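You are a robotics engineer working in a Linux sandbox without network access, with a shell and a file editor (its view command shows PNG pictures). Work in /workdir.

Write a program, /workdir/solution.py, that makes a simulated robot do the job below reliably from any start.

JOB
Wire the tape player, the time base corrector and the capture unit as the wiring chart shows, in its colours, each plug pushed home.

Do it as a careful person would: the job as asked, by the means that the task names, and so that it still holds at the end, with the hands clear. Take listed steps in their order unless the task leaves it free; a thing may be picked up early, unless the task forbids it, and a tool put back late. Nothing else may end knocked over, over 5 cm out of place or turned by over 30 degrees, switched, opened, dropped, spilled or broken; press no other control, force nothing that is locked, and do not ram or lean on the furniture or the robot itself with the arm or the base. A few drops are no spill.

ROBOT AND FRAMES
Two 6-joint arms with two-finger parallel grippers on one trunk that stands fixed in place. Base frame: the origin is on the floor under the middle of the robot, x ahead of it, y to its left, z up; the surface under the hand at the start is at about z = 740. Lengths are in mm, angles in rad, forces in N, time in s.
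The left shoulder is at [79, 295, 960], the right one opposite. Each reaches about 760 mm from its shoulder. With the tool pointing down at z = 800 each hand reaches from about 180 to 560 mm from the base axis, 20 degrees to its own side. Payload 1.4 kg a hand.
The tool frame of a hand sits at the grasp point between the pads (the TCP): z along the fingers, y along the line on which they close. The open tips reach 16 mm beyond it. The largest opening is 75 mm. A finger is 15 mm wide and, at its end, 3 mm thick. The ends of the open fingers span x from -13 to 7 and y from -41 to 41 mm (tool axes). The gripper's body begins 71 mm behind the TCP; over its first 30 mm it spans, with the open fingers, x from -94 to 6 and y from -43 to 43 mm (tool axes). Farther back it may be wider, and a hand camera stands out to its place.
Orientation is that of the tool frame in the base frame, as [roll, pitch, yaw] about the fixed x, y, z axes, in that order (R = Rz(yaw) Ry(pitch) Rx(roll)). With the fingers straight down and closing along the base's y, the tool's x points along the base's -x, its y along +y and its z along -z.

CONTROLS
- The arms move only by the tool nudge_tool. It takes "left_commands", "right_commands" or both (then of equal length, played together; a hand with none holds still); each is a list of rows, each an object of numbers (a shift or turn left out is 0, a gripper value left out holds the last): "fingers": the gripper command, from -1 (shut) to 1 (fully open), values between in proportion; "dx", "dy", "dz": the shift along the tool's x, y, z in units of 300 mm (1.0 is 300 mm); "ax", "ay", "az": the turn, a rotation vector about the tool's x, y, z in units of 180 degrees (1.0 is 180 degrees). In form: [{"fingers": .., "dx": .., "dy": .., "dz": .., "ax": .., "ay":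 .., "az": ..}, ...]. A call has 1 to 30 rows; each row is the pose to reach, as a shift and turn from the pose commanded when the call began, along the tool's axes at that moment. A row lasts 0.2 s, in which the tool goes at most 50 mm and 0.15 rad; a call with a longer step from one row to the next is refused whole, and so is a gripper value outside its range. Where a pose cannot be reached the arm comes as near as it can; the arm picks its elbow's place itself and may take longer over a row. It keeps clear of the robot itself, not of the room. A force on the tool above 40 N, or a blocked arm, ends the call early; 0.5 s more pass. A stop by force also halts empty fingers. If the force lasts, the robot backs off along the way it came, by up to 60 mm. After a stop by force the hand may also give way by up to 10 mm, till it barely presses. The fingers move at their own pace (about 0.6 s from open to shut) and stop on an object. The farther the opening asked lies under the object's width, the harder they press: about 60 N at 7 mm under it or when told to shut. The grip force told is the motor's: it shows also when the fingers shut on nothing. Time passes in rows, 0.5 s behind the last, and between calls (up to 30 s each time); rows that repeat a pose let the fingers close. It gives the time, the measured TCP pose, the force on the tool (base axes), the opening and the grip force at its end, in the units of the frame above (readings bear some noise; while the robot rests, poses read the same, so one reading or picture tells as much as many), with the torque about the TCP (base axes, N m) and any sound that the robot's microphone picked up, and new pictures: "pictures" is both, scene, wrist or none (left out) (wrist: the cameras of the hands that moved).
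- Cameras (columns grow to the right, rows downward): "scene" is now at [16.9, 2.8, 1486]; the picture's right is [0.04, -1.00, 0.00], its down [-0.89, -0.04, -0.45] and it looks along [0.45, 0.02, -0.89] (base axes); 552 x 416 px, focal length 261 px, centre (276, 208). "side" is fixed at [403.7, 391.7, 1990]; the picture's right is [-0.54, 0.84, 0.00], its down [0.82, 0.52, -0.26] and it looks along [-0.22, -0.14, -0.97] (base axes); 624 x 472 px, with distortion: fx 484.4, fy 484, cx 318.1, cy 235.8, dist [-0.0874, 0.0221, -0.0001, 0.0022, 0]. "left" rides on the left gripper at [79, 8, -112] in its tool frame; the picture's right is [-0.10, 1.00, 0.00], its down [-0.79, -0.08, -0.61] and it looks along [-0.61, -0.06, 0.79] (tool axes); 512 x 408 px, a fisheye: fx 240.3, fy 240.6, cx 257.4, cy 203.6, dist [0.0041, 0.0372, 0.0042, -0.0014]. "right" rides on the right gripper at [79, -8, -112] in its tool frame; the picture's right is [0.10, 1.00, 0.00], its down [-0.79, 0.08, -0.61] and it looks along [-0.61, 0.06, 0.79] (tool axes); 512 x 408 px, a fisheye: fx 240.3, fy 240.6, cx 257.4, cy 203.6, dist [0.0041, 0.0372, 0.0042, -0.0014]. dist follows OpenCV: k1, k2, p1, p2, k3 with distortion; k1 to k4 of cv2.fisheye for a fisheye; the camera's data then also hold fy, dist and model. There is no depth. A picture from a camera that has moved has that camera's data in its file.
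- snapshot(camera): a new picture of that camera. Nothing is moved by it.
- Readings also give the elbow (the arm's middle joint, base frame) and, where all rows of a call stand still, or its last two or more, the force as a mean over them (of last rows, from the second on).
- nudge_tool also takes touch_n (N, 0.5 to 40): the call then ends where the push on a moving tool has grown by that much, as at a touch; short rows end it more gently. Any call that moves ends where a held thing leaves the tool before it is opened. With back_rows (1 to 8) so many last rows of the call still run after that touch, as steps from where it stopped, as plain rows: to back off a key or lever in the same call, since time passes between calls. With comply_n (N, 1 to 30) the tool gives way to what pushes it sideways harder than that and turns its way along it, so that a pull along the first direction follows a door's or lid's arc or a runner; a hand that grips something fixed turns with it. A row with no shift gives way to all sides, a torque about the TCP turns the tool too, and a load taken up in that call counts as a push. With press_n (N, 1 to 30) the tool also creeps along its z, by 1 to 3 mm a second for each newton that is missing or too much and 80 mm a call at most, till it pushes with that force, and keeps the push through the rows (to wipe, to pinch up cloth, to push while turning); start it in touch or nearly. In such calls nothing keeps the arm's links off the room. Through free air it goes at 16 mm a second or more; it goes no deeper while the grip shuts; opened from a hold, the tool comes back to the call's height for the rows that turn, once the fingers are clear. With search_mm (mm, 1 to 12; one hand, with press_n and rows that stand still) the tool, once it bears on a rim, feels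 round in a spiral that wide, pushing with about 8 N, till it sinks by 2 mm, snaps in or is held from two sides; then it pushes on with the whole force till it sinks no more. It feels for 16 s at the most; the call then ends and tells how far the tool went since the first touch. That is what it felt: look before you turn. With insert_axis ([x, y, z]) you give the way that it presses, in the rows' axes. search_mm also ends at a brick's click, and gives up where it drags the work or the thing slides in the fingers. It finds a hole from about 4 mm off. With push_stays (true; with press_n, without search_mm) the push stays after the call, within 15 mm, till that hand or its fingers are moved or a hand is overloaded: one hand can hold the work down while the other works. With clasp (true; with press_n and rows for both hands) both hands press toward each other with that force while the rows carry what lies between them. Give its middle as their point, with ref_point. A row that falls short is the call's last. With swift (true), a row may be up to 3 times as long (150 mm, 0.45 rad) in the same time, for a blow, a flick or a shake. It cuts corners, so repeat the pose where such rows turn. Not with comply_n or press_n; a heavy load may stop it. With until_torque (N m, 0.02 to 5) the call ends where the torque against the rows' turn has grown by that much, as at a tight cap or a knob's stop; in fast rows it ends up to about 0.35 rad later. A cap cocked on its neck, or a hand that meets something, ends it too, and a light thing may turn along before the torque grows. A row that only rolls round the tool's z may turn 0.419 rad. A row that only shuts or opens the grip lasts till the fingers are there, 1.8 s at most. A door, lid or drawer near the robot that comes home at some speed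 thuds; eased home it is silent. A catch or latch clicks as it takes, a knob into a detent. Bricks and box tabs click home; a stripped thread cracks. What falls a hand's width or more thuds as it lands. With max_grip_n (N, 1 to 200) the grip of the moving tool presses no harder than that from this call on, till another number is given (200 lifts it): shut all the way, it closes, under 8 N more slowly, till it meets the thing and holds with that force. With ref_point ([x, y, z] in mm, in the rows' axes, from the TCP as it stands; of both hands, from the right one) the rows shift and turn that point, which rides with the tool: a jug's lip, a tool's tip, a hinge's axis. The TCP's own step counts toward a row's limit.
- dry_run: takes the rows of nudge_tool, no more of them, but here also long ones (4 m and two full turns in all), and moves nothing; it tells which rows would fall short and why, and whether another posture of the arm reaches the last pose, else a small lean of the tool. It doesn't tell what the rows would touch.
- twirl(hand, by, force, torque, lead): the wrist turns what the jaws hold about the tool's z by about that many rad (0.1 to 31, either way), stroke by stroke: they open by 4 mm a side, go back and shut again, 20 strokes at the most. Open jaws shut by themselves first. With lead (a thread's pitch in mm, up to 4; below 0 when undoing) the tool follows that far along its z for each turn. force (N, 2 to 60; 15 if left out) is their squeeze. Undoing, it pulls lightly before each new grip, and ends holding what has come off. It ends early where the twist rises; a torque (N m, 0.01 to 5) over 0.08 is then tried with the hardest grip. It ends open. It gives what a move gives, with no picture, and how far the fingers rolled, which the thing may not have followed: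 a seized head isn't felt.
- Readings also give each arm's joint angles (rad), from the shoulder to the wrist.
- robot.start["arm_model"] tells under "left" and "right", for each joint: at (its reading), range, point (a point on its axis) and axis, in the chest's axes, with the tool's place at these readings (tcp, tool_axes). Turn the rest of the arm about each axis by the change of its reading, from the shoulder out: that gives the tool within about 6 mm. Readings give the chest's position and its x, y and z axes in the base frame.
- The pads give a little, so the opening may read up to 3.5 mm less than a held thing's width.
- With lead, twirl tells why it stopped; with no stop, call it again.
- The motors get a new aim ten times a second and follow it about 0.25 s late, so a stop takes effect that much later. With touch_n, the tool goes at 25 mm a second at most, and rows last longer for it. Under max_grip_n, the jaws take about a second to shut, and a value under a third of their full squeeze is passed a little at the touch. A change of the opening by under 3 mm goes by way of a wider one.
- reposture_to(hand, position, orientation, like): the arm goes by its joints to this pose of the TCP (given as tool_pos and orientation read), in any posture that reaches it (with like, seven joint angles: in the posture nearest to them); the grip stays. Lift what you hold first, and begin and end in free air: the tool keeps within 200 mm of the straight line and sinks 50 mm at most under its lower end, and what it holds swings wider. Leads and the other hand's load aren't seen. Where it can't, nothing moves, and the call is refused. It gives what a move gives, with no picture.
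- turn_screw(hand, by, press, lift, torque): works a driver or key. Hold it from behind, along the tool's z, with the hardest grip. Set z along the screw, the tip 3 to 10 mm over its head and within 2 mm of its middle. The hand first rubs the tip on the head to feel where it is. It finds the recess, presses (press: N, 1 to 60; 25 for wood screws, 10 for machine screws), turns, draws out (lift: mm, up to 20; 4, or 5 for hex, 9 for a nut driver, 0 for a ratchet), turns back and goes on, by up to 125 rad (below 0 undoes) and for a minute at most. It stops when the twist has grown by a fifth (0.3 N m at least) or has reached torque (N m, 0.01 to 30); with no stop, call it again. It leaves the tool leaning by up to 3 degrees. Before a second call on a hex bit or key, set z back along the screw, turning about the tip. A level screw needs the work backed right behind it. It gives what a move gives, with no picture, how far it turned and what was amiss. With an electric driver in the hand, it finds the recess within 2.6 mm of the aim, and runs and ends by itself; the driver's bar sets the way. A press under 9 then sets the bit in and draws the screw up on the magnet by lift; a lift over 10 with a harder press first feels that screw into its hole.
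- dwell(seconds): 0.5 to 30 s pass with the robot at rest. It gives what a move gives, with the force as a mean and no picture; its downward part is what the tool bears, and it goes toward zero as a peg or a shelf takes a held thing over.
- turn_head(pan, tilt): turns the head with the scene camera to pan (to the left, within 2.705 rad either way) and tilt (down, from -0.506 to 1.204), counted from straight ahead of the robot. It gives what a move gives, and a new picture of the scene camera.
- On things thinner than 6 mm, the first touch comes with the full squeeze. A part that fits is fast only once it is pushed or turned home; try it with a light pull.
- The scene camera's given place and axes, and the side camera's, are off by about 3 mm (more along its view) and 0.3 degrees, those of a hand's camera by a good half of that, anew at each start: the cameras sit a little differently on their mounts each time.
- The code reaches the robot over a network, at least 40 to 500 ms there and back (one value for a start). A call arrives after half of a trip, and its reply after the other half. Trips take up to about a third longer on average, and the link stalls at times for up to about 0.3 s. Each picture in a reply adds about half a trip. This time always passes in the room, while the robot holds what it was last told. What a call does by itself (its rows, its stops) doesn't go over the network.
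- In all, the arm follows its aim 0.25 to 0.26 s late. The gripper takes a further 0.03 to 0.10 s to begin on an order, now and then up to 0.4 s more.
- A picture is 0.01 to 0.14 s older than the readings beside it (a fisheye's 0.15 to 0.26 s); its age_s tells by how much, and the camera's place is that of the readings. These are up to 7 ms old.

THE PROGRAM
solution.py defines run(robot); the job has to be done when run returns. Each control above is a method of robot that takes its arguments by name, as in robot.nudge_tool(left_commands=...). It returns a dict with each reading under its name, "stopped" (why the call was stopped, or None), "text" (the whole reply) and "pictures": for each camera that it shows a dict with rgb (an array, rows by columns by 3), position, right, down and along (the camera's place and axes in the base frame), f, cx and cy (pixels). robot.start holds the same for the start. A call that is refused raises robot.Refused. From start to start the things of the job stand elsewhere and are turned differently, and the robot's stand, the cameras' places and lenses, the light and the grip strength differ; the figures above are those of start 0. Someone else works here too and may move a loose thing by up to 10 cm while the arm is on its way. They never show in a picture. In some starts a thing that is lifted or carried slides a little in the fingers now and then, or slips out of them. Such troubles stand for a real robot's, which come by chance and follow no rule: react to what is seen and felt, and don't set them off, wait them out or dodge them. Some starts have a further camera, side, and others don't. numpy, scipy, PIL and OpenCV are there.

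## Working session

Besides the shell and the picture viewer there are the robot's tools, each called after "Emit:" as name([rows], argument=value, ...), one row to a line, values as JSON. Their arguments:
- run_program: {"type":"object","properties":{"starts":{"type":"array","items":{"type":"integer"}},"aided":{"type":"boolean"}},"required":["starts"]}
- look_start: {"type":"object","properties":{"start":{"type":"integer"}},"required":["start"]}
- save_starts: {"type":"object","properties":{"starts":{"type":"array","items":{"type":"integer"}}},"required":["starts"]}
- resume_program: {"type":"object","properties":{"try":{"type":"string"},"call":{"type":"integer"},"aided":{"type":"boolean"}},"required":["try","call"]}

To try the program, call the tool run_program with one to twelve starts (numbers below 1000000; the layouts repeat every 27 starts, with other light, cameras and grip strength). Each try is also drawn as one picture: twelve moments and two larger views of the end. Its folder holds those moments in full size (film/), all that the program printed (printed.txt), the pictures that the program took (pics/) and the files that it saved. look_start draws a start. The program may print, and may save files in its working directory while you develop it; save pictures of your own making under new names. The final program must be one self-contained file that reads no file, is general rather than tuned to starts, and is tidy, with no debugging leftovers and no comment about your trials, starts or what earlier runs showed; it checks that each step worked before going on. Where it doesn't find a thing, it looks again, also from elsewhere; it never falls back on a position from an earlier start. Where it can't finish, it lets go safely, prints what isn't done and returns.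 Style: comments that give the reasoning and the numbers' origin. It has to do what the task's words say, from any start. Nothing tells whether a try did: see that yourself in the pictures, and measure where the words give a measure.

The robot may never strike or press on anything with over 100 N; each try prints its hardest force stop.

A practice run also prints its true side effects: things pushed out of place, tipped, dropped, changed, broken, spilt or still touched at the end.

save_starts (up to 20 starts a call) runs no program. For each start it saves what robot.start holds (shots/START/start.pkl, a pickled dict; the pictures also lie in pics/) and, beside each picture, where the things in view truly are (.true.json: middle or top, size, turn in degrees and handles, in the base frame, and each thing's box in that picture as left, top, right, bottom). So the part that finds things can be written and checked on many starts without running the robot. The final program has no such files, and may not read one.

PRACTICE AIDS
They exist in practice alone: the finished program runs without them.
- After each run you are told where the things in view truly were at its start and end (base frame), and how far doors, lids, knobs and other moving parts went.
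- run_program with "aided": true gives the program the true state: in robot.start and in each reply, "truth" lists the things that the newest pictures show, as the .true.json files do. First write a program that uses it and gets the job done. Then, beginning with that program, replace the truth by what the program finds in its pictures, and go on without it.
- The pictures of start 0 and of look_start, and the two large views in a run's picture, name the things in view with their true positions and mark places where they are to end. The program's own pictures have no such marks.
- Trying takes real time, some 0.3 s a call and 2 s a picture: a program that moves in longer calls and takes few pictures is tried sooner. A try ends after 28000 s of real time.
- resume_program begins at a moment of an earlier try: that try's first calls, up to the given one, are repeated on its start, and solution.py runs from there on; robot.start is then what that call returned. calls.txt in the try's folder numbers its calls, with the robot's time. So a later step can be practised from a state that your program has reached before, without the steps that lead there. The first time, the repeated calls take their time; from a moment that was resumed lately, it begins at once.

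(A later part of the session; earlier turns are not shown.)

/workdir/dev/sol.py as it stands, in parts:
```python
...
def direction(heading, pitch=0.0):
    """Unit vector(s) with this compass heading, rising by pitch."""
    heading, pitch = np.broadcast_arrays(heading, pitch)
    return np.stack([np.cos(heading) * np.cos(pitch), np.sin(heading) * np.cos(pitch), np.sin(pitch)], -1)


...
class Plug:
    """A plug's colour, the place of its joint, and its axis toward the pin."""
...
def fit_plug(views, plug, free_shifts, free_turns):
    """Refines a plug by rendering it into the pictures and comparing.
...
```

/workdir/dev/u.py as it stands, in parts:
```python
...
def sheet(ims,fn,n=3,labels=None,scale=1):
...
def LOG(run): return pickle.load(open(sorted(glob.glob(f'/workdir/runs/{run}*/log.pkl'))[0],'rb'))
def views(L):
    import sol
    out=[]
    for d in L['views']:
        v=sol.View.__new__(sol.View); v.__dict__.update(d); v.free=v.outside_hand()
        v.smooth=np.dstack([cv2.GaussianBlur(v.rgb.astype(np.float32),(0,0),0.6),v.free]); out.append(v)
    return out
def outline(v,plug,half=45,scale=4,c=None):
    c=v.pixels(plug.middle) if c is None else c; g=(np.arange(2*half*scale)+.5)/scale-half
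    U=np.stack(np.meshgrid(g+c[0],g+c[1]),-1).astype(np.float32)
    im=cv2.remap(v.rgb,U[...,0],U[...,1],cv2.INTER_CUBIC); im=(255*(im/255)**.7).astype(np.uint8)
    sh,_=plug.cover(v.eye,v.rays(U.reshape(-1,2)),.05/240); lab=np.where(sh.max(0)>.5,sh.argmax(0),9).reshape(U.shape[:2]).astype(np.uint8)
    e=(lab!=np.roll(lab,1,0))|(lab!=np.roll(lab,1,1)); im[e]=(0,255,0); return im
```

```bash
cd /workdir/dev; cat parts/50_rig.py devlog.py build.py xbase.py u.py
```

```text
# ---------------------------------------------------------------- moving and looking

ROW_STEP, ROW_TURN = 30.0, 0.10  # per row; friction take-up is added, and the limits are 50 mm and 0.15 rad


class Rig:
    """The robot with both arms calibrated against the row of units."""

    def __init__(self, robot):
        self.robot = robot
        self.arms = {side: Arm(robot.start, side) for side in SIDES}
        self.row = Row(self.arms.values())

    def send(self, arm, aims, fingers=None, touching=False, **options):
        """Plays joint-angle commands as rows, and keeps track of where the command stands."""
        p0, R0 = arm.chain(arm.aim)[:2]
        rows = []
        for aim in aims:
            p, R = arm.chain(aim)[:2]
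            values = np.r_[R0.T @ (p - p0) / 300, rotvec(R0.T @ R) / np.pi]
            rows.append(dict(zip(("dx", "dy", "dz", "ax", "ay", "az"), values.tolist())))
        if fingers is not None:
            rows[0]["fingers"] = float(np.clip(fingers / 37.5 - 1, -1, 1))
        reply = self.robot.nudge_tool(**{arm.side + "_commands": rows}, **options)
        before = arm.q
        for each in self.arms.values():
            each.read(reply)
        went = arm.q - before
        arm.sense = np.where(np.abs(went) > 0.003, np.sign(went), arm.sense)
        arm.aim = arm.q if reply["stopped"] else aims[-1]
        slack = arm.aim - arm.q
        if not touching and not reply["stopped"]:
            # In free air a joint that moved trails its command by its friction. What it trails more or less
            # corrects both that figure and the reckoned command, which goes astray over long ways.
            moved = (np.abs(went) > 0.005) & (np.abs(slack) > 0.3 * arm.lag)
            arm.sense = np.where(moved, np.sign(slack), arm.sense)
            surprise = moved * (slack - arm.lag * arm.sense)
            far = np.abs(went).max() > 0.1
            if not far:
                arm.lag = np.clip(arm.lag + 0.1 * surprise * arm.sense, 0.7 * FRICTION, 1.4 * FRICTION)
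            arm.aim = arm.q + np.clip(slack - (0.7 if far else 0.4) * surprise, -1.4 * arm.lag, 1.4 * arm.lag)
        note("send", arm.side, len(aims), "slack", np.degrees(slack), "F", arm.force, "w", arm.width, reply["stopped"])  #DEV
        return reply

    def aims_along(self, arm, path):
        """Commands that lead the joints along a path of angles in spite of their friction."""
        aims, slack, last, mark = [arm.aim], arm.aim - arm.q, arm.q, arm.q
        for q in path:
            way = np.where(np.abs(q - mark) > 0.003, np.sign(q - mark), 0)
            mark = np.where(way, q, mark)
            taken_up = np.where(way, arm.lag * way, slack)  # a joint that turns round first crosses its dead band
            for goal in ([last + taken_up] if np.abs(taken_up - slack).max() > 0.012 else []) + [q + taken_up]:
                aims += self.steps(arm, aims[-1], goal)
            slack, last = taken_up, q
        return aims[1:]

    def path_to(self, arm, poses, step=ROW_STEP):
        """Joint angles along straight lines through the poses, and the worst miss."""
        (p0, R0), q, path, worst = arm.pose(), arm.q, [], 0.0
        for p1, R1 in poses:
            turn = rotvec(R1 @ R0.T)
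            count = int(max(np.linalg.norm(p1 - p0) / step, np.linalg.norm(turn) / ROW_TURN)) + 1
            for t in np.arange(1, count + 1) / count:
                q, miss = arm.solve(p0 + t * (p1 - p0), rot(t * turn) @ R0, q)
                path.append(q)
                worst = max(worst, miss)
            p0, R0 = p1, R1
        return path, worst

    def follow(self, arm, path, fingers=None, **options):
        """Moves along a path of joint angles; gives the last reply."""
        while True:
            aims = self.aims_along(arm, path[:14])
            count = 14
            while len(aims) > 27:
                count -= 2
                aims = self.aims_along(arm, path[:count])
            path = path[count:]
            reply = self.send(arm, aims + aims[-1:] * 3, fingers, **options)  # three more rows let it come to rest
            if reply["stopped"] or not path:
                return reply

    def move(self, arm, *poses, fingers=None, within=None, step=ROW_STEP, **options):
        """Moves through poses (position, axes); with within (mm), corrects until it is that near."""
        reply = self.follow(arm, self.path_to(arm, poses, step)[0], fingers, **options)
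        p, R = poses[-1]
        for _ in range(5 if within else 0):
            at, axes = arm.pose()
            note("  off", at - p, np.degrees(rotvec(axes @ R.T)))  #DEV
            if reply["stopped"] or max(np.linalg.norm(at - p), 60 * np.linalg.norm(rotvec(axes @ R.T))) < within:
                break
            reply = self.follow(arm, [arm.solve(p, R)[0]])
        return reply

    def push(self, arm, p, R, forces, at, way):
        """Holds the tool at a pose, ready to slide along way, and presses at the point at with each force (N) in turn.

        The joints are springs, the wrist's so soft that 10 N would pitch the hand by 13 degrees.
        So each is wound up by just the torque it will have to bear.
        """
        q, _ = arm.solve(p, R)
        _, _, axes, points = arm.real_chain(q)
        ahead = arm.solve(p + 5 * way, R, q)[0] - arm.q
        rest, aims = q + arm.lag * np.clip(ahead / 0.004, -1, 1), [arm.aim]
        for force in forces:
            aims += self.steps(arm, aims[-1], rest + np.cross(axes, at - points) @ force / 1000 / STIFFNESS)
        return self.send(arm, aims[1:] + aims[-1:] * 2, touching=True)

    @staticmethod
    def steps(arm, start, goal, pace=1.0):
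        """Commands from start to goal, each within a row's limits of the one before."""
        (p0, R0), (p1, R1) = arm.chain(start)[:2], arm.chain(goal)[:2]
        count = int(max(np.linalg.norm(p1 - p0) / 45, np.linalg.norm(rotvec(R0.T @ R1)) / 0.135) / pace) + 1
        return list(np.linspace(start, goal, count + 1)[1:])

    def grip(self, arm, opening, **options):
        """Sets the fingers (mm) and waits for them."""
        return self.send(arm, [arm.aim] * 3, opening, touching=True, **options)

    def look(self, arm, search=False):
        """A picture from the hand at rest; whatever it shows of the row improves the calibration."""
        view = View(self.robot.snapshot(camera=arm.side)["pictures"][arm.side], arm)
        view.marks = self.row.fix(view, search)
        view.row_place, view.cal = self.row.place, arm.cal.copy()  #DEV
        note("look", arm.side, view.marks, "tcp", view.tcp, view=view)  #DEV
        return view


import pickle as _pickle, traceback as _tb, copy as _copy
_LOG = dict(calls=[], views=[], notes=[], pic=0)
np.set_printoptions(suppress=True, linewidth=200, precision=2)
def note(*a, view=None):
    t = [c for c in _LOG['calls'] if 'time_s' in c[2]]
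    s = f"[{len(_LOG['calls'])} {t[-1][2]['time_s'] if t else 0:.0f}s] " + ' '.join(f'{x:.2f}' if isinstance(x, float) else str(x) for x in a)
    if view is not None:
        s += f" V{len(_LOG['views'])}"; view.n = len(_LOG['views']); view.call = len(_LOG['calls'])
        _LOG['views'].append({k: _copy.deepcopy(v) for k, v in view.__dict__.items() if k not in ('arm', 'smooth', 'free')} | dict(side=view.arm.side))
    _LOG['notes'].append(s)
class _Rob:
    def __init__(s, r): s._r = r; s.start = r.start; s.Refused = r.Refused
    def __getattr__(s, name):
        def f(**k):
            r = getattr(s._r, name)(**k)
            _LOG['calls'].append((name, k, {a: b for a, b in dict(r).items() if a != 'pictures'}))
            for l in r.get('text', '').splitlines():
                if not l.startswith(('time_s', 'left_', 'right_', 'chest', 'head pan', 'left joints', 'right joints', 'truth', 'stops so far')) and name != 'snapshot': note('   TEXT', l[:300])
            return r
        return f
def logged(run):
    def wrapped(robot):
        try: run(_Rob(robot))
        except BaseException:
            note(_tb.format_exc()); print(_tb.format_exc()[-600:])
        finally:
            _LOG['start'] = {a: b for a, b in dict(robot.start).items() if a != 'pictures'}
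            open('notes.txt', 'w').write('\n'.join(_LOG['notes']) + '\n'); _pickle.dump(_LOG, open('log.pkl', 'wb'))
    return wrapped
import sys,glob,os
# build.py [--final] [extra files...]: parts + extra -> solution.py ; also dev/sol.py (with DEV lines)
final='--final' in sys.argv; extra=[a for a in sys.argv[1:] if not a.startswith('--')]
src=''.join(open(f).read() for f in sorted(glob.glob('/workdir/dev/parts/*.py')))
if final:
    src=''.join(l for l in src.splitlines(True) if not l.rstrip().endswith('#DEV'))
else:
    src=src+open('/workdir/dev/devlog.py').read()
    open('/workdir/dev/sol.py','w').write(src)
    src+=''.join(open(f).read() for f in extra)+'\nrun = logged(run)\n'
if '--lib' not in sys.argv: open('/workdir/solution.py','w').write(src)
D=np.radians
def setup(robot):
    rig=Rig(robot)
    L,R=rig.arms['left'],rig.arms['right']
    for a in (L,R): rig.move(a,(np.array([300,a.sign*300,990.]),hand_axes(0,0)))
    for a in (R,L):
        rig.move(a,(np.array([340,a.sign*120,910.]),hand_axes(0,D(33)))); rig.look(a,True)
        if a is R: rig.move(a,(np.array([300,a.sign*330,990.]),hand_axes(0,0)))
    return rig
flat=lambda p,V:fit_plug(V,p,[[2,0,0],[0,2,0]],[[0,0,.1]])
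def truth(rig):
    r=rig.robot.snapshot(camera='left'); note('truth',[(t['name'][0],t['centre'],t['yaw'],t.get('tilt')) for t in r.get('truth',[]) if 'plug' in t['name'] and t['centre'][2]>752])
import pickle,cv2,numpy as np,glob,json,os
def log(run): return pickle.load(open(glob.glob(f'/workdir/runs/{run}*/log.pkl')[0],'rb'))
def sheet(ims,fn,n=3,labels=None,scale=1):
    out=[]
    for i,im in enumerate(ims):
        im=np.ascontiguousarray(im[:,:,::-1]).copy()
        if scale!=1: im=cv2.resize(im,None,fx=scale,fy=scale,interpolation=cv2.INTER_CUBIC if scale>1 else cv2.INTER_AREA)
        if labels: cv2.putText(im,str(labels[i]),(5,18),0,0.55,(0,0,255),2)
        out.append(im)
    H=max(i.shape[0] for i in out); W=max(i.shape[1] for i in out)
    out=[cv2.copyMakeBorder(i,0,H-i.shape[0],0,W-i.shape[1],0) for i in out]
    while len(out)%n: out.append(out[0]*0)
    cv2.imwrite('/workdir/dev/v/'+fn,np.vstack([np.hstack(out[i:i+n]) for i in range(0,len(out),n)]))
from scipy.spatial.transform import Rotation as Ro
from scipy.optimize import least_squares
np.set_printoptions(suppress=True,linewidth=170,precision=2)
def camR(p): return Ro.from_matrix(np.array([p['right'],p['down'],p['along']]).T).as_matrix()
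def projc(p,c):
    if p.get('model')=='fisheye':
        r=np.hypot(c[...,0],c[...,1])+1e-9; th=np.arctan2(r,c[...,2]); k=p['dist']
        d=th*(1+k[0]*th**2+k[1]*th**4+k[2]*th**6+k[3]*th**8)
        return np.stack([p['cx']+p['f']*d*c[...,0]/r,p['cy']+p['fy']*d*c[...,1]/r],-1)
    x=c[...,0]/c[...,2]; y=c[...,1]/c[...,2]
    if 'dist' in p:
        k1,k2,p1,p2,k3=p['dist']; r2=x*x+y*y; g=1+k1*r2+k2*r2**2+k3*r2**3
        x,y=x*g+2*p1*x*y+p2*(r2+2*x*x),y*g+p1*(r2+2*y*y)+2*p2*x*y
    return np.stack([p['cx']+p['f']*x,p['cy']+p.get('fy',p['f'])*y],-1)
def proj(p,X,R=None,t=None):
    R=camR(p) if R is None else R; t=p['position'] if t is None else t
    return projc(p,(np.asarray(X,float)-t)@R)
def rect(p,o,a,b,ra,rb,s,R=None,t=None):
    A,B=np.meshgrid(np.arange(*ra,s),np.arange(*rb,s))
    X=np.array(o)+A[...,None]*np.array(a)+B[...,None]*np.array(b)
    u=proj(p,X,R,t).astype(np.float32)
    return cv2.remap(p['rgb'],u[...,0],u[...,1],cv2.INTER_CUBIC)
def truth0(st):
    seen={}
    for f in glob.glob(f'/workdir/shots/{st%27}/pics/*.true.json'):
        for t in json.load(open(f))['things']: seen[(t['name'],tuple(t['centre']))]=t
    return list(seen.values())
def plugs0(st):
    out=[]
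    for t in truth0(st):
        if 'plug' in t['name']:
            c=np.array(t['centre']); a=np.radians(t['yaw']+90); d=np.array([np.cos(a),np.sin(a),0]); d*=np.sign(d[1]*c[1]); out.append((t['name'].split()[0],c,d))
    return out
def LOG(run): return pickle.load(open(sorted(glob.glob(f'/workdir/runs/{run}*/log.pkl'))[0],'rb'))
def views(L):
    import sol
    out=[]
    for d in L['views']:
        v=sol.View.__new__(sol.View); v.__dict__.update(d); v.free=v.outside_hand()
        v.smooth=np.dstack([cv2.GaussianBlur(v.rgb.astype(np.float32),(0,0),0.6),v.free]); out.append(v)
    return out
def outline(v,plug,half=45,scale=4,c=None):
    c=v.pixels(plug.middle) if c is None else c; g=(np.arange(2*half*scale)+.5)/scale-half
    U=np.stack(np.meshgrid(g+c[0],g+c[1]),-1).astype(np.float32)
    im=cv2.remap(v.rgb,U[...,0],U[...,1],cv2.INTER_CUBIC); im=(255*(im/255)**.7).astype(np.uint8)
    sh,_=plug.cover(v.eye,v.rays(U.reshape(-1,2)),.05/240); lab=np.where(sh.max(0)>.5,sh.argmax(0),9).reshape(U.shape[:2]).astype(np.uint8)
    e=(lab!=np.roll(lab,1,0))|(lab!=np.roll(lab,1,1)); im[e]=(0,255,0); return im
```

```bash
cd /workdir/dev; cat xgrab.py x5.py; echo ------; cat x6.py
```

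```text
def grab(rig,a,p):
    for h in (0,-.05,-.1,-.15,-.2,-.25):
        Rg=hand_axes(p.heading+h,D(35))
        if a.solve(p.at(4)+UP*10,Rg,np.array([0,.5,2,.7,1.9,1.5]),margin=.06)[1]<1: break
    rig.move(a,(p.at(4)+UP*90,hand_axes(p.heading+h,D(12))),fingers=28); v=rig.look(a)
    Q=find_plugs(v,lambda x:np.linalg.norm(x-p.joint,axis=1)<40)
    p=flat(min(Q,key=lambda q:np.linalg.norm(q.joint-p.joint)),[v]); note(p)
    rig.move(a,(p.at(4)+UP*26,Rg),within=1.5); rig.look(a)
    rig.move(a,(p.at(4)+UP*7,Rg),touching=True); note('at',a.pose()[0]-p.at(4))
    rig.grip(a,0); t,Rt=a.pose(); v=rig.look(a)
    ax=unit(np.cross(Rt[:,1],UP)); ax*=np.sign(ax@p.axis)
    j=p.joint-((p.joint-t)@Rt[:,1])*Rt[:,1]; j[2]=t[2]-11
    p=Plug(p.colour,j,ax); note('guess',p)
    p=fit_plug([v],p,[4*ax,Rt[:,1],UP*.5],[0.02*UP,0.03*Rt[:,1]]); note('fit',p)
    held=Plug(p.colour,Rt.T@(p.joint-t),Rt.T@p.axis)
    note('inhand',held.joint,held.axis)
    rig.move(a,(t+UP*45,Rg)); rig.look(a)
    rig.move(a,(np.array([345,t[1],t[2]+45]),Rg))
    return held
def grab(rig,a,p):
    for h in (0,-.05,-.1,-.15,-.2,-.25):
        Rg=hand_axes(p.heading+h,D(35))
        if a.solve(p.at(4)+UP*10,Rg,np.array([0,.5,2,.7,1.9,1.5]),margin=.06)[1]<1: break
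    rig.move(a,(p.at(4)+UP*80,Rg),fingers=28); v=rig.look(a)
    Q=find_plugs(v,lambda x:np.linalg.norm(x-p.joint,axis=1)<40)
    p=flat(min(Q,key=lambda q:np.linalg.norm(q.joint-p.joint)),[v]); note(p)
    rig.move(a,(p.at(4)+UP*26,Rg),within=1.5); rig.look(a)
    rig.push(a,p.at(4)+UP*11,Rg,-2*UP,p.at(4),-UP); note('at',a.pose()[0]-p.at(4))
    rig.grip(a,0); t,Rt=a.pose(); v=rig.look(a)
    ax=unit(np.cross(Rt[:,1],UP)); ax*=np.sign(ax@p.axis)
    j=p.joint-((p.joint-t)@Rt[:,1])*Rt[:,1]; j[2]=t[2]-10.3
    p=Plug(p.colour,j,ax); note('guess',p)
    p=fit_plug([v],p,[4*ax,Rt[:,1]],[0.02*UP]); note('fit',p)
    held=Plug(p.colour,Rt.T@(p.joint-t),Rt.T@p.axis)
    note('inhand',held.joint,held.axis)
    rig.move(a,(t+UP*45,Rg)); rig.look(a)
    rig.move(a,(np.array([345,t[1],t[2]+45]),Rg))
    return held
def put(rig,a,held,s,offs):
    row=rig.row
    def pose(gap,ds=0,dz=0):
        R=hand_axes(row.heading,D(35)); R=rot(np.cross(R@held.axis,row.inward))@R
        return row.point(s+ds,gap,SOCKET_Z+dz)-R@held.at(held.length),R
    def tip(): t,R=a.pose(); return np.r_[np.array(row.local(t+R@held.at(held.length)))-[s,0,SOCKET_Z],np.degrees(rotvec(R@pose(0)[1].T))]
    rig.move(a,pose(35,0,10)); rig.look(a)
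    for ds,dz in offs:
        rig.move(a,pose(14,ds,dz)); rig.look(a)
        rig.move(a,pose(7,ds,dz),within=1); rig.look(a); note('TRY',ds,dz,tip())
        for F in (0,1,2,3,3,3,5,5,8,12,16)[:11 if (ds,dz)==offs[-1] else 6]:
            r=rig.push(a,*pose(tip()[1]-4,ds,dz),F*row.inward,row.point(s),row.inward); note('  F',F,tip(),r['left_mean force'] if 'left_mean force' in r else '')
        rig.look(a); truth(rig)
        if (ds,dz)==offs[-1]: break
        for F in (0,-2,-4,-8,-12,-16):
            r=rig.push(a,*pose(tip()[1]+6,ds,dz),F*row.inward,row.point(s),-row.inward); note('  F',F,tip(),r['left_mean force'] if 'left_mean force' in r else '')
            if tip()[1]>3: break
    rig.push(a,*a.pose(),0*UP,a.pose()[0],0*UP); note('relaxed',tip()); rig.look(a)
    rig.grip(a,26); rig.look(a); truth(rig)
    t,R=a.pose(); rig.move(a,(t+UP*50-row.inward*20,R)); rig.look(a); truth(rig)
def run(robot):
    rig=setup(robot); row=rig.row; a=rig.arms['left']
    where=lambda p:(p[:,0]>170)&(row.local(p)[1]>15)&(abs(p[:,1])<500)
    for col,s in (('white',0),('yellow',161.5)):
        rig.move(a,(row.point(30,150,900),hand_axes(row.heading,D(0))),fingers=75); v=rig.look(a)
        P=find_plugs(v,where); note(P)
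        p=flat(max([q for q in P if q.colour==col and q.score>0.75],key=lambda q:q.joint[1]),[v])
        put(rig,a,grab(rig,a,p),s,[(0,0),(0,2.5),(0,-2.5),(2.5,0),(-2.5,0),(0.01,0)])
------
def put(rig,a,held,s,offs):
    row=rig.row; I=row.inward; Y=direction(row.heading-np.pi/2)
    def pose(gap,ds=0,dz=0):
        R=hand_axes(row.heading,D(35)); R=rot(np.cross(R@held.axis,row.inward))@R
        return row.point(s+ds,gap,SOCKET_Z+dz)-R@held.at(held.length),R
    def tip(): t,R=a.pose(); return np.r_[np.array(row.local(t+R@held.at(held.length)))-[s,0,SOCKET_Z],np.degrees(rotvec(R@pose(0)[1].T))]
    def push(gap,o,F,tag):
        r=rig.push(a,*pose(gap,*o),F,row.point(s),I); note('  ',tag,tip(),a.force)
    rig.move(a,pose(35,0,10)); rig.look(a)
    for o in offs:
        rig.move(a,pose(16,*o)); rig.look(a)
        rig.move(a,pose(6,*o),within=1.2); note('TRY',o,tip())
        rig.move(a,pose(-5,*o),touching=True); note('   in',tip(),a.force)
        push(tip()[1]-2,o,[2*I,4*I],'4')
        for A in (2,4):
            ph=np.arange(17)*np.pi/4
            push(tip()[1]-2,o,[5*I+A*min(1,(k+1)/4)*(np.cos(f)*Y*.7+np.sin(f)*UP) for k,f in enumerate(ph)]+[5*I],'wig%d'%A)
        if o==offs[-1]: break
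        for F in (0,0,-1,-2,-3,-4,-6):
            rig.push(a,*pose(tip()[1]+6,*o),[F*I],row.point(s),-I)
            if tip()[1]>3: break
    for F in (8,8,12,16,20,24,28,32):
        o=tip()[[0,2]]
        push(tip()[1]-4,o,[F*I]*4+[4*I],'F%d'%F); truth(rig)
        if 'snap' in _LOG['calls'][-2][2]['text']: break
    rig.push(a,*a.pose(),[0*UP],a.pose()[0],0*UP); note('relaxed',tip()); rig.look(a)
    rig.grip(a,26); rig.look(a); truth(rig)
    t,R=a.pose(); rig.move(a,(t+UP*50-row.inward*20,R)); rig.look(a); truth(rig)
def run(robot):
    rig=setup(robot); row=rig.row; a=rig.arms['left']
    where=lambda p:(p[:,0]>170)&(row.local(p)[1]>15)&(abs(p[:,1])<500)
    for col,s in (('white',0),('yellow',161.5)):
        rig.move(a,(row.point(30,150,900),hand_axes(row.heading,D(0))),fingers=75); v=rig.look(a)
        P=find_plugs(v,where)
        p=flat(max([q for q in P if q.colour==col and q.score>0.75],key=lambda q:q.joint[1]),[v])
        put(rig,a,grab(rig,a,p),s,[(0,3),(0,-3),(3,0),(-3,0),(0,5),(-5,0),(0,0)])
```

```bash
cd /workdir; grep -v "send\|  off" runs/010_start0/notes.txt | cut -c1-220 | head -120
```

```text
[4 10s] look right 13 tcp [ 336.05 -117.62  905.59] V0
[7 18s] look left 15 tcp [343.72 127.67 896.21] V1
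[9 23s] look left 3 tcp [285.28 276.86 905.39] V2
[9 23s] [<white [212.2 337.3 747. ] h95.7 p0.0 s0.93>, <white [255.8 342.9 747. ] h95.7 p0.0 s0.92>, <red [ 298.5 -126.3  747. ] h-105.7 p0.0 s0.88>, <red [ 337.6 -135.1  747. ] h-95.7 p0.0 s0.87>, <yellow [299.6 245.7 7
[12 34s] look left 0 tcp [249.68 346.43 825.35] V3
[12 34s] <white [254.6 352.7 747. ] h100.7 p0.0 s0.88>
[17 43s] look left 0 tcp [253.58 356.11 772.34] V4
[18 45s] at [-4.12  0.44 13.81]
[20 47s] look left 0 tcp [254.47 357.44 760.53] V5
[20 47s] guess <white [255.4 352.9 750.2] h101.7 p0.0 s0.00>
[20 47s] fit <white [255.7 352.5 750.2] h102.0 p0.0 s0.00>
[20 47s] inhand [10.11 -0.22  5.48] [-0.82  0.01  0.58]
[22 50s] look left 0 tcp [258.92 358.12 809.81] V6
[26 60s] look left 8 tcp [341.24 315.76 792.38] V7
[28 63s] look left 8 tcp [370.99 316.17 786.01] V8
[34 73s] look left 8 tcp [372.66 315.   785.32] V9
[34 73s] TRY 0 0 [ 0.21  7.33  0.08  0.03 -0.06 -0.1 ]
[35 75s]   F 0 [-0.7   1.71  2.66 -0.01 -0.36  0.16] [-2.21, 0.14, 0.43]
[36 77s]   F 1 [-0.42 -4.15  3.06  0.02 -0.6   0.02] [-2.33, -0.14, 0.39]
[37 79s]   F 2 [-0.92 -6.99  1.74 -0.09  0.21  0.09] [-4.12, 0.03, 1.06]
[38 80s]   F 3 [ -1.25 -10.38  -0.26   0.05   0.27   0.07] [-4.24, 0.03, -0.07]
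[39 82s]   F 3 [ -0.58 -14.5   -0.79  -0.08   0.22   0.09] [-3.82, -0.41, -0.98]
[40 84s]   F 3 [ -0.86 -17.5   -0.86  -0.09   0.21  -0.03] [-4.07, -0.34, -1.16]
[41 84s] look left 6 tcp [397.56 316.25 784.65] V10
[42 84s] truth [('w', [411.0, 320.0, 776.0], -85.0, 91)]
[43 87s]   F 0 [-1.62 -7.25 -1.67  0.02  0.34  0.26] [1.96, -0.12, -1.66]
[44 89s]   F -2 [ 1.51 10.92 -7.01 -0.24  1.84 -0.1 ] [1.95, 0.62, -1.93]
[46 90s] look left 8 tcp [364.8  314.43 788.55] V11
[53 103s] look left 8 tcp [376.75 315.37 790.8 ] V12
[53 103s] TRY 0 2.50 [-0.18  3.37  6.22  0.07 -0.78  0.06]
[54 105s]   F 0 [ 0.25 -1.36  3.76  0.12 -0.37 -0.06] [-1.89, -0.38, 0.47]
[55 107s]   F 1 [-0.53 -6.5   3.27  0.03 -0.14 -0.01] [-2.88, -0.3, 0.55]
[56 109s]   F 2 [ 0.04 -7.75  0.79 -0.03  0.61 -0.09] [-3.87, 0.29, -0.07]
[57 110s]   F 3 [-0.73 -8.61  0.81 -0.04  0.44  0.03] [-4.41, -0.35, 0.32]
[58 112s]   F 3 [-0.45 -8.79  0.58 -0.03  0.5   0.03] [-4.99, -0.05, -0.68]
[59 114s]   F 3 [ 0.04 -9.19  0.19 -0.03  0.5  -0.09] [-5.34, 0.09, 0.08]
[60 114s] look left 6 tcp [389.88 316.17 785.99] V13
[61 114s] truth [('w', [403.0, 320.0, 777.0], -89.0, 90)]
[62 117s]   F 0 [-1.22 -0.44 -1.77 -0.1   0.45  0.12] [2.19, -0.06, -1.45]
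[63 119s]   F -2 [ 1.01 18.25 -6.37 -0.1   2.05  0.1 ] [2.25, 0.23, -2.02]
[65 121s] look left 8 tcp [363.62 314.92 781.68] V14
[69 127s] look left 8 tcp [374.18 315.72 782.89] V15
[69 127s] TRY 0 -2.50 [-0.57  6.27 -2.52  0.16  0.12 -0.  ]
[70 129s]   F 0 [-0.17  2.23 -2.79 -0.06  0.02  0.12] [-1.94, 0.33, 0.9]
[71 131s]   F 1 [-0.96 -4.9  -0.69  0.06 -0.44  0.17] [-2.15, 0.23, 1.19]
[72 133s]   F 2 [ -0.36 -13.09  -0.54   0.09  -0.79  -0.02] [-2.42, -0.35, 0.64]
[73 135s]   F 3 [ -0.43 -18.73  -0.78   0.04  -0.32   0.11] [-4.84, 0.28, 0.17]
[74 136s]   F 3 [ -0.01 -23.64  -0.57  -0.01  -0.37  -0.04] [-5.97, -0.33, 1.69]
[75 138s]   F 3 [ -0.84 -25.75  -0.93  -0.06  -0.37   0.04] [-8.0, -1.03, 4.15]
[76 138s] look left 7 tcp [405.93 316.59 783.49] V16
[77 138s] truth [('w', [419.0, 320.0, 775.0], -85.0, 91)]
[78 141s]   F 0 [ -0.46 -24.88  -0.3    0.02  -1.15  -0.08] [5.99, -0.24, -4.29]
[79 143s]   F -2 [ -1.11 -23.76  -1.     0.09  -1.04   0.18] [9.13, 0.39, -5.61]
[80 145s]   F -4 [ -1.06 -13.81  -2.69  -0.03   0.51   0.2 ] [4.9, 0.88, -0.59]
[81 147s]   F -8 [  2.79  51.21 -36.53  -0.98  11.14   0.22] [1.12, -0.3, -1.08]
[83 149s] look left 8 tcp [365.11 313.97 786.35] V17
[89 159s] look left 8 tcp [372.9  313.16 784.08] V18
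[89 159s] TRY 2.50 0 [ 2.03  7.67 -1.26  0.18  0.04 -0.07]
[90 162s]   F 0 [ 0.53  2.99 -0.82  0.16 -0.21  0.1 ] [-2.06, -0.29, 0.5]
[91 164s]   F 1 [ 0.79 -6.19  2.64  0.24 -0.89  0.12] [-2.07, 0.1, 0.86]
[92 165s]   F 2 [ 0.91 -8.64 -2.05  0.21  0.09  0.27] [-4.26, 1.25, 0.19]
[93 167s]   F 3 [ 0.77 -9.54 -1.92  0.31  0.37  0.27] [-5.55, 1.9, 0.25]
[94 169s]   F 3 [ -0.25 -12.47  -2.15   0.45   0.31   0.37] [-3.68, 1.21, -0.68]
[95 170s]   F 3 [ -0.37 -15.6   -1.94   0.44   0.19   0.37] [-3.75, 1.3, -1.45]
[96 170s] look left 6 tcp [396.76 315.82 783.94] V19
[97 170s] truth [('w', [410.0, 320.0, 776.0], -87.0, 91)]
[98 174s]   F 0 [ -0.44 -10.04  -1.25   0.5    0.16   0.33] [2.85, 1.1, -2.69]
[99 175s]   F -2 [ 1.56  3.33 -5.68  0.23  1.4   0.3 ] [2.02, 0.31, -2.24]
[101 177s] look left 8 tcp [365.96 313.74 786.  ] V20
[106 185s] look left 8 tcp [374.18 317.83 786.  ] V21
[106 185s] TRY -2.50 0 [-2.76  6.2   0.75 -0.19 -0.06  0.17]
[107 188s]   F 0 [-2.93  0.77  1.96 -0.11 -0.24  0.01] [-1.92, -0.19, 0.15]
[108 189s]   F 1 [-2.75 -6.34  3.04  0.02 -0.64  0.06] [-1.96, 0.03, 0.76]
[109 191s]   F 2 [-3.61 -8.65  1.05 -0.1  -0.    0.12] [-5.34, -0.43, 1.54]
[110 193s]   F 3 [-3.62 -8.9  -0.38 -0.08  0.51  0.12] [-6.46, -0.37, 1.19]
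[111 194s]   F 3 [-3.22 -9.71 -1.07 -0.08  0.51  0.01] [-8.01, -0.07, 2.22]
[112 196s]   F 3 [-3.24 -9.49 -1.75 -0.07  0.63  0.12] [-8.2, -0.05, 3.47]
[113 196s] look left 6 tcp [389.78 318.79 783.88] V22
[114 196s] truth [('w', [402.0, 324.0, 775.0], -92.0, 90)]
[115 199s]   F 0 [-3.14 -2.58 -0.12 -0.22  0.08  0.1 ] [1.98, 0.26, -1.53]
[116 201s]   F -2 [-2.74 10.67 -5.13 -0.17  1.34  0.2 ] [2.16, 0.14, -1.91]
[118 203s] look left 7 tcp [366.1  317.33 784.64] V23
[125 215s] look left 8 tcp [371.59 314.94 784.06] V24
[125 215s] TRY 0.01 0 [ 0.15  8.62 -1.47 -0.04  0.24  0.06]
[126 217s]   F 0 [ 0.18  5.64 -1.14 -0.06 -0.   -0.05] [-1.96, -0.13, 0.48]
[127 219s]   F 1 [-0.55 -3.18  3.5   0.13 -0.93  0.01] [-1.83, 0.35, 0.84]
[128 221s]   F 2 [ 0.22 -8.61  0.49 -0.07 -0.34 -0.05] [-3.72, 0.64, 0.31]
[129 222s]   F 3 [ -0.58 -13.63  -1.17   0.06  -0.29  -0.07] [-3.66, -0.27, -1.65]
[130 224s]   F 3 [ -0.41 -18.15  -1.24  -0.02  -0.06  -0.14] [-3.97, -0.29, -1.3]
[131 226s]   F 3 [ -0.49 -19.46  -1.49  -0.03   0.52  -0.06] [-5.4, 0.16, -0.13]
[132 228s]   F 5 [ -0.41 -20.68  -0.6    0.07   0.4    0.01] [-5.92, 0.48, -1.4]
[133 230s]   F 5 [ -0.02 -21.18  -0.69   0.02   0.4   -0.08] [-6.63, 0.8, 0.08]
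[134 231s]   F 8 [ -0.08 -26.95   0.37   0.05  -0.17  -0.04] [-6.96, 0.6, -3.65]
[135 234s]    TEXT stops so far: 1
[135 234s]    TEXT stopped in row 5 (left hand): the arm was blocked; the commanded pose is now the measured one
[135 234s]   F 12 [ -0.39 -31.2   -0.81  -0.02   0.06   0.17] [-12.65, 0.22, -0.8]
[136 237s]    TEXT stops so far: 2
[136 237s]    TEXT stopped in row 9 (left hand): the arm was blocked (hand on something outside); the commanded pose is now the measured one
[136 237s]   F 16 [ -0.65 -31.4   -0.81  -0.11   0.06   0.28] [-19.72, -0.69, -1.51]
[137 237s] look left 6 tcp [411.7  316.14 784.49] V25
[138 237s] truth [('w', [425.0, 320.0, 776.0], -88.0, 90)]
[139 240s]    TEXT stops so far: 2
[139 240s] relaxed [ -0.52 -31.25  -1.09  -0.11   0.09   0.26]
[140 240s] look left 6 tcp [411.43 316.09 784.23] V26
[141 242s]    TEXT stops so far: 2
[142 242s] look left 6 tcp [411.3  316.1  784.17] V27
[143 242s] truth [('w', [425.0, 320.0, 776.0], -88.0, 90)]
[144 246s]    TEXT stops so far: 2
[145 246s] look left 7 tcp [398.49 317.31 837.05] V28
[146 246s] truth [('w', [425.0, 320.0, 776.0], -88.0, 90)]
[147 250s]    TEXT stops so far: 2
[148 250s] look left 3 tcp [283.35 285.23 900.48] V29
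[148 250s] [<white [217.9 336.7 747. ] h95.7 p0.0 s0.93>, <red [ 297.7 -121.6  747. ] h-105.7 p0.0 s0.89>, <red [ 335.4 -132.7  747. ] h-95.7 p0.0 s0.88>, <yellow [302.  245.3 747. ] h92.9 p0.0 s0.82>, <yellow [339.9 229
[149 258s]    TEXT stops so far: 2
[150 260s]    TEXT stops so far: 2
[151 260s] look left 5 tcp [301.67 250.4  825.89] V30
[151 260s] <yellow [302.4 246.9 747. ] h86.8 p0.0 s0.89>
[152 263s]    TEXT stops so far: 2
[153 265s]    TEXT stops so far: 2
[154 267s]    TEXT stops so far: 2
```

```bash
cd /workdir; grep -v "send\|  off\|TEXT stops" runs/010_start0/notes.txt | cut -c1-160 | sed -n '117,135p'; grep -v "send\|  off\|TEXT stops" runs/010_start0/notes.txt | cut -c1-160 | tail -24; cd dev; python build.py --lib; cat > t3.py <<'E'
from u import *
import sol
L=LOG('010'); V=views(L)
ims=[];lab=[]
for i in (5,6,7,9,13,25):
    v=V[i]; held=sol.Plug('white',[10.11,-.22,5.48],[-.82,.01,.58])
    p=sol.Plug('white',v.tcp+v.tool@held.joint,v.tool@held.axis)
    ims.append(outline(v,p,half=50,scale=4)[::-1,::-1]); lab.append(i)
sheet(ims,'a.png',3,lab)
E
python t3.py
```

```text
[167 289s] look left 11 tcp [363.05 157.02 794.06] V34
[169 292s] look left 10 tcp [382.25 151.78 784.82] V35
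[172 296s] look left 9 tcp [391.89 154.64 785.04] V36
[172 296s] TRY 0 0 [-2.25  5.86 -0.34  0.21  0.13  0.39]
[173 299s]   F 0 [-0.84  0.75  0.68 -0.04 -0.17  0.24] [-1.8, 0.57, 0.59]
[174 300s]   F 1 [ 2.12 -7.08  3.88 -0.34 -0.87  0.33] [-1.95, 0.76, 0.41]
[175 302s]   F 2 [  0.33 -10.17   0.23   0.1    0.09   0.04] [-4.79, 0.94, 1.38]
[176 304s]   F 3 [ -0.32 -11.12  -2.08   0.11   0.62   0.03] [-6.6, 0.63, 1.82]
[177 306s]   F 3 [ -0.58 -11.56  -2.46  -0.05   0.74  -0.06] [-7.67, 0.73, 2.55]
[178 307s]   F 3 [ -0.64 -11.42  -2.61  -0.01   0.86  -0.14] [-7.73, 0.94, 1.75]
[179 307s] look left 0 tcp [409.26 153.18 783.35] V37
[180 307s] truth [('w', [425.0, 320.0, 776.0], -88.0, 90), ('y', [412.0, 153.0, 773.0], -103.0, 88)]
[181 311s]   F 0 [-5.51  0.11 -7.34  0.36  0.87  0.32] [2.17, -0.76, -1.38]
[182 312s]   F -2 [ -6.24  20.17 -11.07   0.77   2.63  -0.2 ] [1.89, -0.73, -1.46]
[184 314s] look left 10 tcp [383.46 151.7  787.39] V38
[187 319s] look left 9 tcp [391.39 152.83 788.36] V39
[187 319s] TRY 0 2.50 [-0.2   6.31  3.19 -0.04 -0.2   0.17]
[188 321s]   F 0 [-1.56  4.01  0.89  0.05  0.11  0.1 ] [-2.45, 0.91, 0.6]
[189 323s]   F 1 [-1.14 -3.67  4.46 -0.17 -0.58  0.26] [-2.16, 1.17, 0.64]
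[254 422s] look left 9 tcp [383.23 155.75 784.76] V50
[261 434s] look left 10 tcp [387.03 153.39 783.4 ] V51
[261 434s] TRY 0.01 0 [-0.73 10.87 -2.23  0.43  0.52 -0.16]
[262 437s]   F 0 [ 2.35  7.53 -0.03  0.04  0.04 -0.56] [-1.91, 0.71, 0.96]
[263 438s]   F 1 [ 2.08  1.34  3.21 -0.21 -0.6  -0.1 ] [-2.07, 0.66, 0.48]
[264 440s]   F 2 [ 1.36 -8.83  6.22 -0.48 -1.29  0.5 ] [-2.91, 0.62, 1.05]
[265 442s]   F 3 [ -1.4  -10.91   1.     0.15   0.14   0.28] [-5.23, 1.08, 0.72]
[266 443s]   F 3 [ -1.53 -12.53   1.17   0.24   0.03   0.23] [-7.41, 2.05, 2.12]
[267 445s]   F 3 [ -1.68 -12.65   0.97   0.27   0.27   0.16] [-8.0, 1.67, 2.92]
[268 447s]   F 5 [ -1.8  -14.5    1.7    0.36   0.04   0.22] [-9.37, 2.96, 2.74]
[269 449s]   F 5 [ -1.94 -15.57   1.38   0.58   0.45   0.23] [-11.11, 2.81, 4.41]
[270 450s]   F 8 [ -2.76 -16.13   1.89   0.68   0.22   0.28] [-12.0, 1.86, 2.9]
[271 452s]   F 12 [ -3.34 -18.6    3.16   0.68  -0.12   0.39] [-14.77, 1.29, 2.32]
[272 455s]    TEXT heard: snap
[272 455s]    TEXT stopped in row 5 (left hand): the arm was blocked; the commanded pose is now the measured one
[272 455s]   F 16 [ -1.36 -18.57   1.44   0.33   0.06   0.04] [-19.91, 2.05, 2.28]
[273 455s] look left 7 tcp [416.06 154.29 786.45] V52
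[274 455s] truth [('w', [425.0, 320.0, 776.0], -88.0, 90), ('y', [421.0, 157.0, 777.0], -101.0, 88)]
[275 458s] relaxed [ -0.9  -17.52   0.72   0.27   0.23  -0.06]
[276 458s] look left 7 tcp [415.36 153.98 786.15] V53
[278 460s] look left 7 tcp [415.21 154.35 786.  ] V54
[279 460s] truth [('w', [425.0, 320.0, 776.0], -88.0, 90), ('y', [421.0, 157.0, 776.0], -99.0, 89)]
[281 464s] look left 11 tcp [401.82 155.68 838.13] V55
[282 464s] truth [('w', [425.0, 320.0, 776.0], -88.0, 90), ('y', [421.0, 157.0, 776.0], -99.0, 89)]
```

View /workdir/dev/v/a.png

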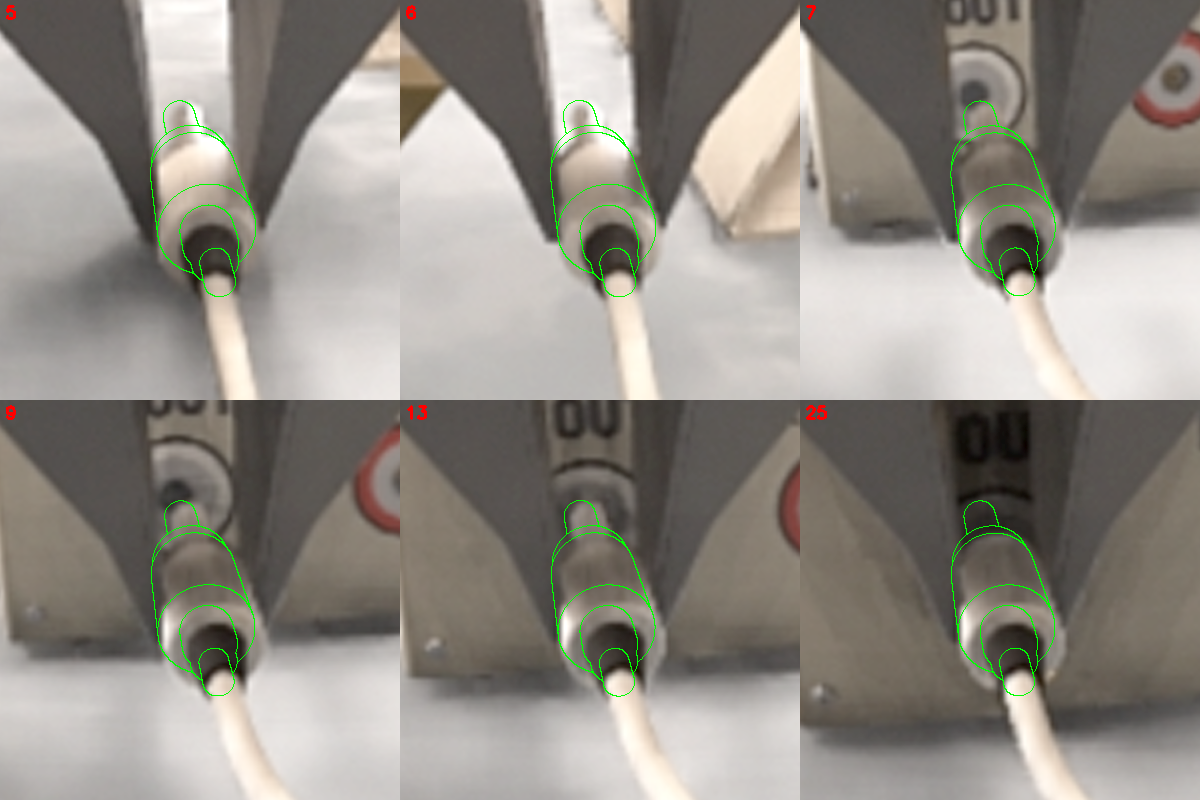

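```bash
cd /workdir; grep -v "send\|  off\|TEXT stops" runs/011_start0/notes.txt | cut -c1-150 | grep -n "look\|guess\|fit\|inhand\|<\| at " | head -14;  grep -v "send\|  off\|TEXT stops" runs/011_start0/notes.txt | cut -c1-150 | grep -B5 -A3 "guess <yel"; grep -v "send\|  off\|TEXT stops" runs/010_start0/notes.txt | cut -c1-150 | grep -B5 -A3 "guess <yel"; cd dev; cat > t3.py <<'E'
from u import *
import sol,time
from sol import *
L=LOG('010'); V=views(L)
ims=[];lab=[]
for col,j,h,(a,b,c) in (('white',[254.6,352.7,747],100.7,(3,4,5)),('yellow',[302.4,246.9,747],86.8,(30,31,32))):
    p=Plug(col,j,direction(np.radians(h)))
    for S in ([a],[b],[a,b]):
        t=time.time()
        q=fit_plug([V[i] for i in S],p,np.eye(3)*3,[[0,0,.1]])
        v=V[c]; print(col,S,q,'rel',(q.joint-v.tcp)@q.axis,(q.joint-v.tcp)[2],time.time()-t)
    for i in (a,b,c): ims.append(outline(V[i],q,half=50,scale=4)[::-1,::-1]); lab.append(i)
sheet(ims,'a.png',3,lab)
E
python t3.py
```

```text
1:[4 10s] look right 13 tcp [ 336.62 -117.18  908.77] V0
2:[7 18s] look left 16 tcp [343.35 126.4  897.24] V1
3:[9 23s] look left 3 tcp [285.93 275.98 906.59] V2
4:[12 33s] look left 0 tcp [251.29 346.46 837.56] V3
5:[12 33s] <white [257.4 346.7 747. ] h102.0 p0.0 s0.89>
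6:[16 40s] look left 0 tcp [256.28 350.33 772.92] V4
7:[17 43s] at [-4.96  1.24 13.53]
8:[19 45s] look left 0 tcp [256.98 353.01 760.2 ] V5
9:[19 45s] guess <white [258.3 346.9 749.2] h101.4 p0.0 s0.00>
10:[19 45s] fit <white [258.4 343.7 751.5] h105.6 p-0.4 s0.00>
11:[19 45s] inhand [12.75  0.43  1.38] [-0.8   0.07  0.6 ]
12:[21 47s] look left 0 tcp [261.08 353.62 806.34] V6
13:[25 58s] look left 7 tcp [343.48 315.21 787.73] V7
14:[27 61s] look left 7 tcp [374.71 317.23 791.04] V8
[130 277s] look left 6 tcp [302.11 250.05 835.06] V19
[130 277s] <yellow [304.4 245.  747. ] h87.2 p0.0 s0.83>
[135 286s] look left 0 tcp [305.43 248.79 772.01] V20
[136 288s] at [-2.99  2.16  8.  ]
[138 290s] look left 3 tcp [307.45 249.7  754.87] V21
[138 290s] guess <yellow [305.7 244.6 743.5] h73.5 p-0.0 s0.00>
[138 290s] fit <yellow [303.1 237.9 744.2] h78.4 p5.1 s0.00>
[138 290s] inhand [15.87  0.64  1.38] [-0.86  0.09  0.5 ]
[140 293s] look left 0 tcp [312.42 247.85 797.57] V22
[151 260s] look left 5 tcp [301.67 250.4  825.89] V30
[151 260s] <yellow [302.4 246.9 747. ] h86.8 p0.0 s0.89>
[158 273s] look left 5 tcp [304.94 250.02 773.24] V31
[159 275s] at [-5.5   2.29  7.99]
[161 277s] look left 4 tcp [295.98 254.02 754.32] V32
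[161 277s] guess <yellow [296.8 247.3 744.4] h86.1 p-0.0 s0.00>
[161 277s] fit <yellow [296.4 253.1 744.4] h83.8 p0.0 s0.00>
[161 277s] inhand [5.92 0.84 8.43] [-0.82 -0.04  0.57]
[163 280s] look left 5 tcp [298.48 251.76 801.63] V33
white [3] <white [255.1 352.8 744.8] h102.1 p0.0 s0.00> rel -4.668541926205227 -15.773439789690315 0.07557058334350586
white [4] <white [258.1 339.9 753.8] h105.2 p0.0 s0.00> rel -17.832765097330874 -6.698826661998851 0.08568739891052246
white [3, 4] <white [257.1 346.5 750.2] h104.8 p0.0 s0.00> rel -11.282188628921535 -10.323378483047577 0.15509414672851562
yellow [30] <yellow [303.1 250.7 742. ] h86.7 p0.0 s0.00> rel -2.941634937153073 -12.366965765317559 0.0702676773071289
yellow [31] <yellow [303.2 243.1 746.7] h87.6 p0.0 s0.00> rel -10.564190928288467 -7.664992760498649 0.07543373107910156
yellow [30, 31] <yellow [303.5 248.6 743.7] h87.5 p0.0 s0.00> rel -5.051529080448357 -10.636001596114284 0.13458013534545898
```

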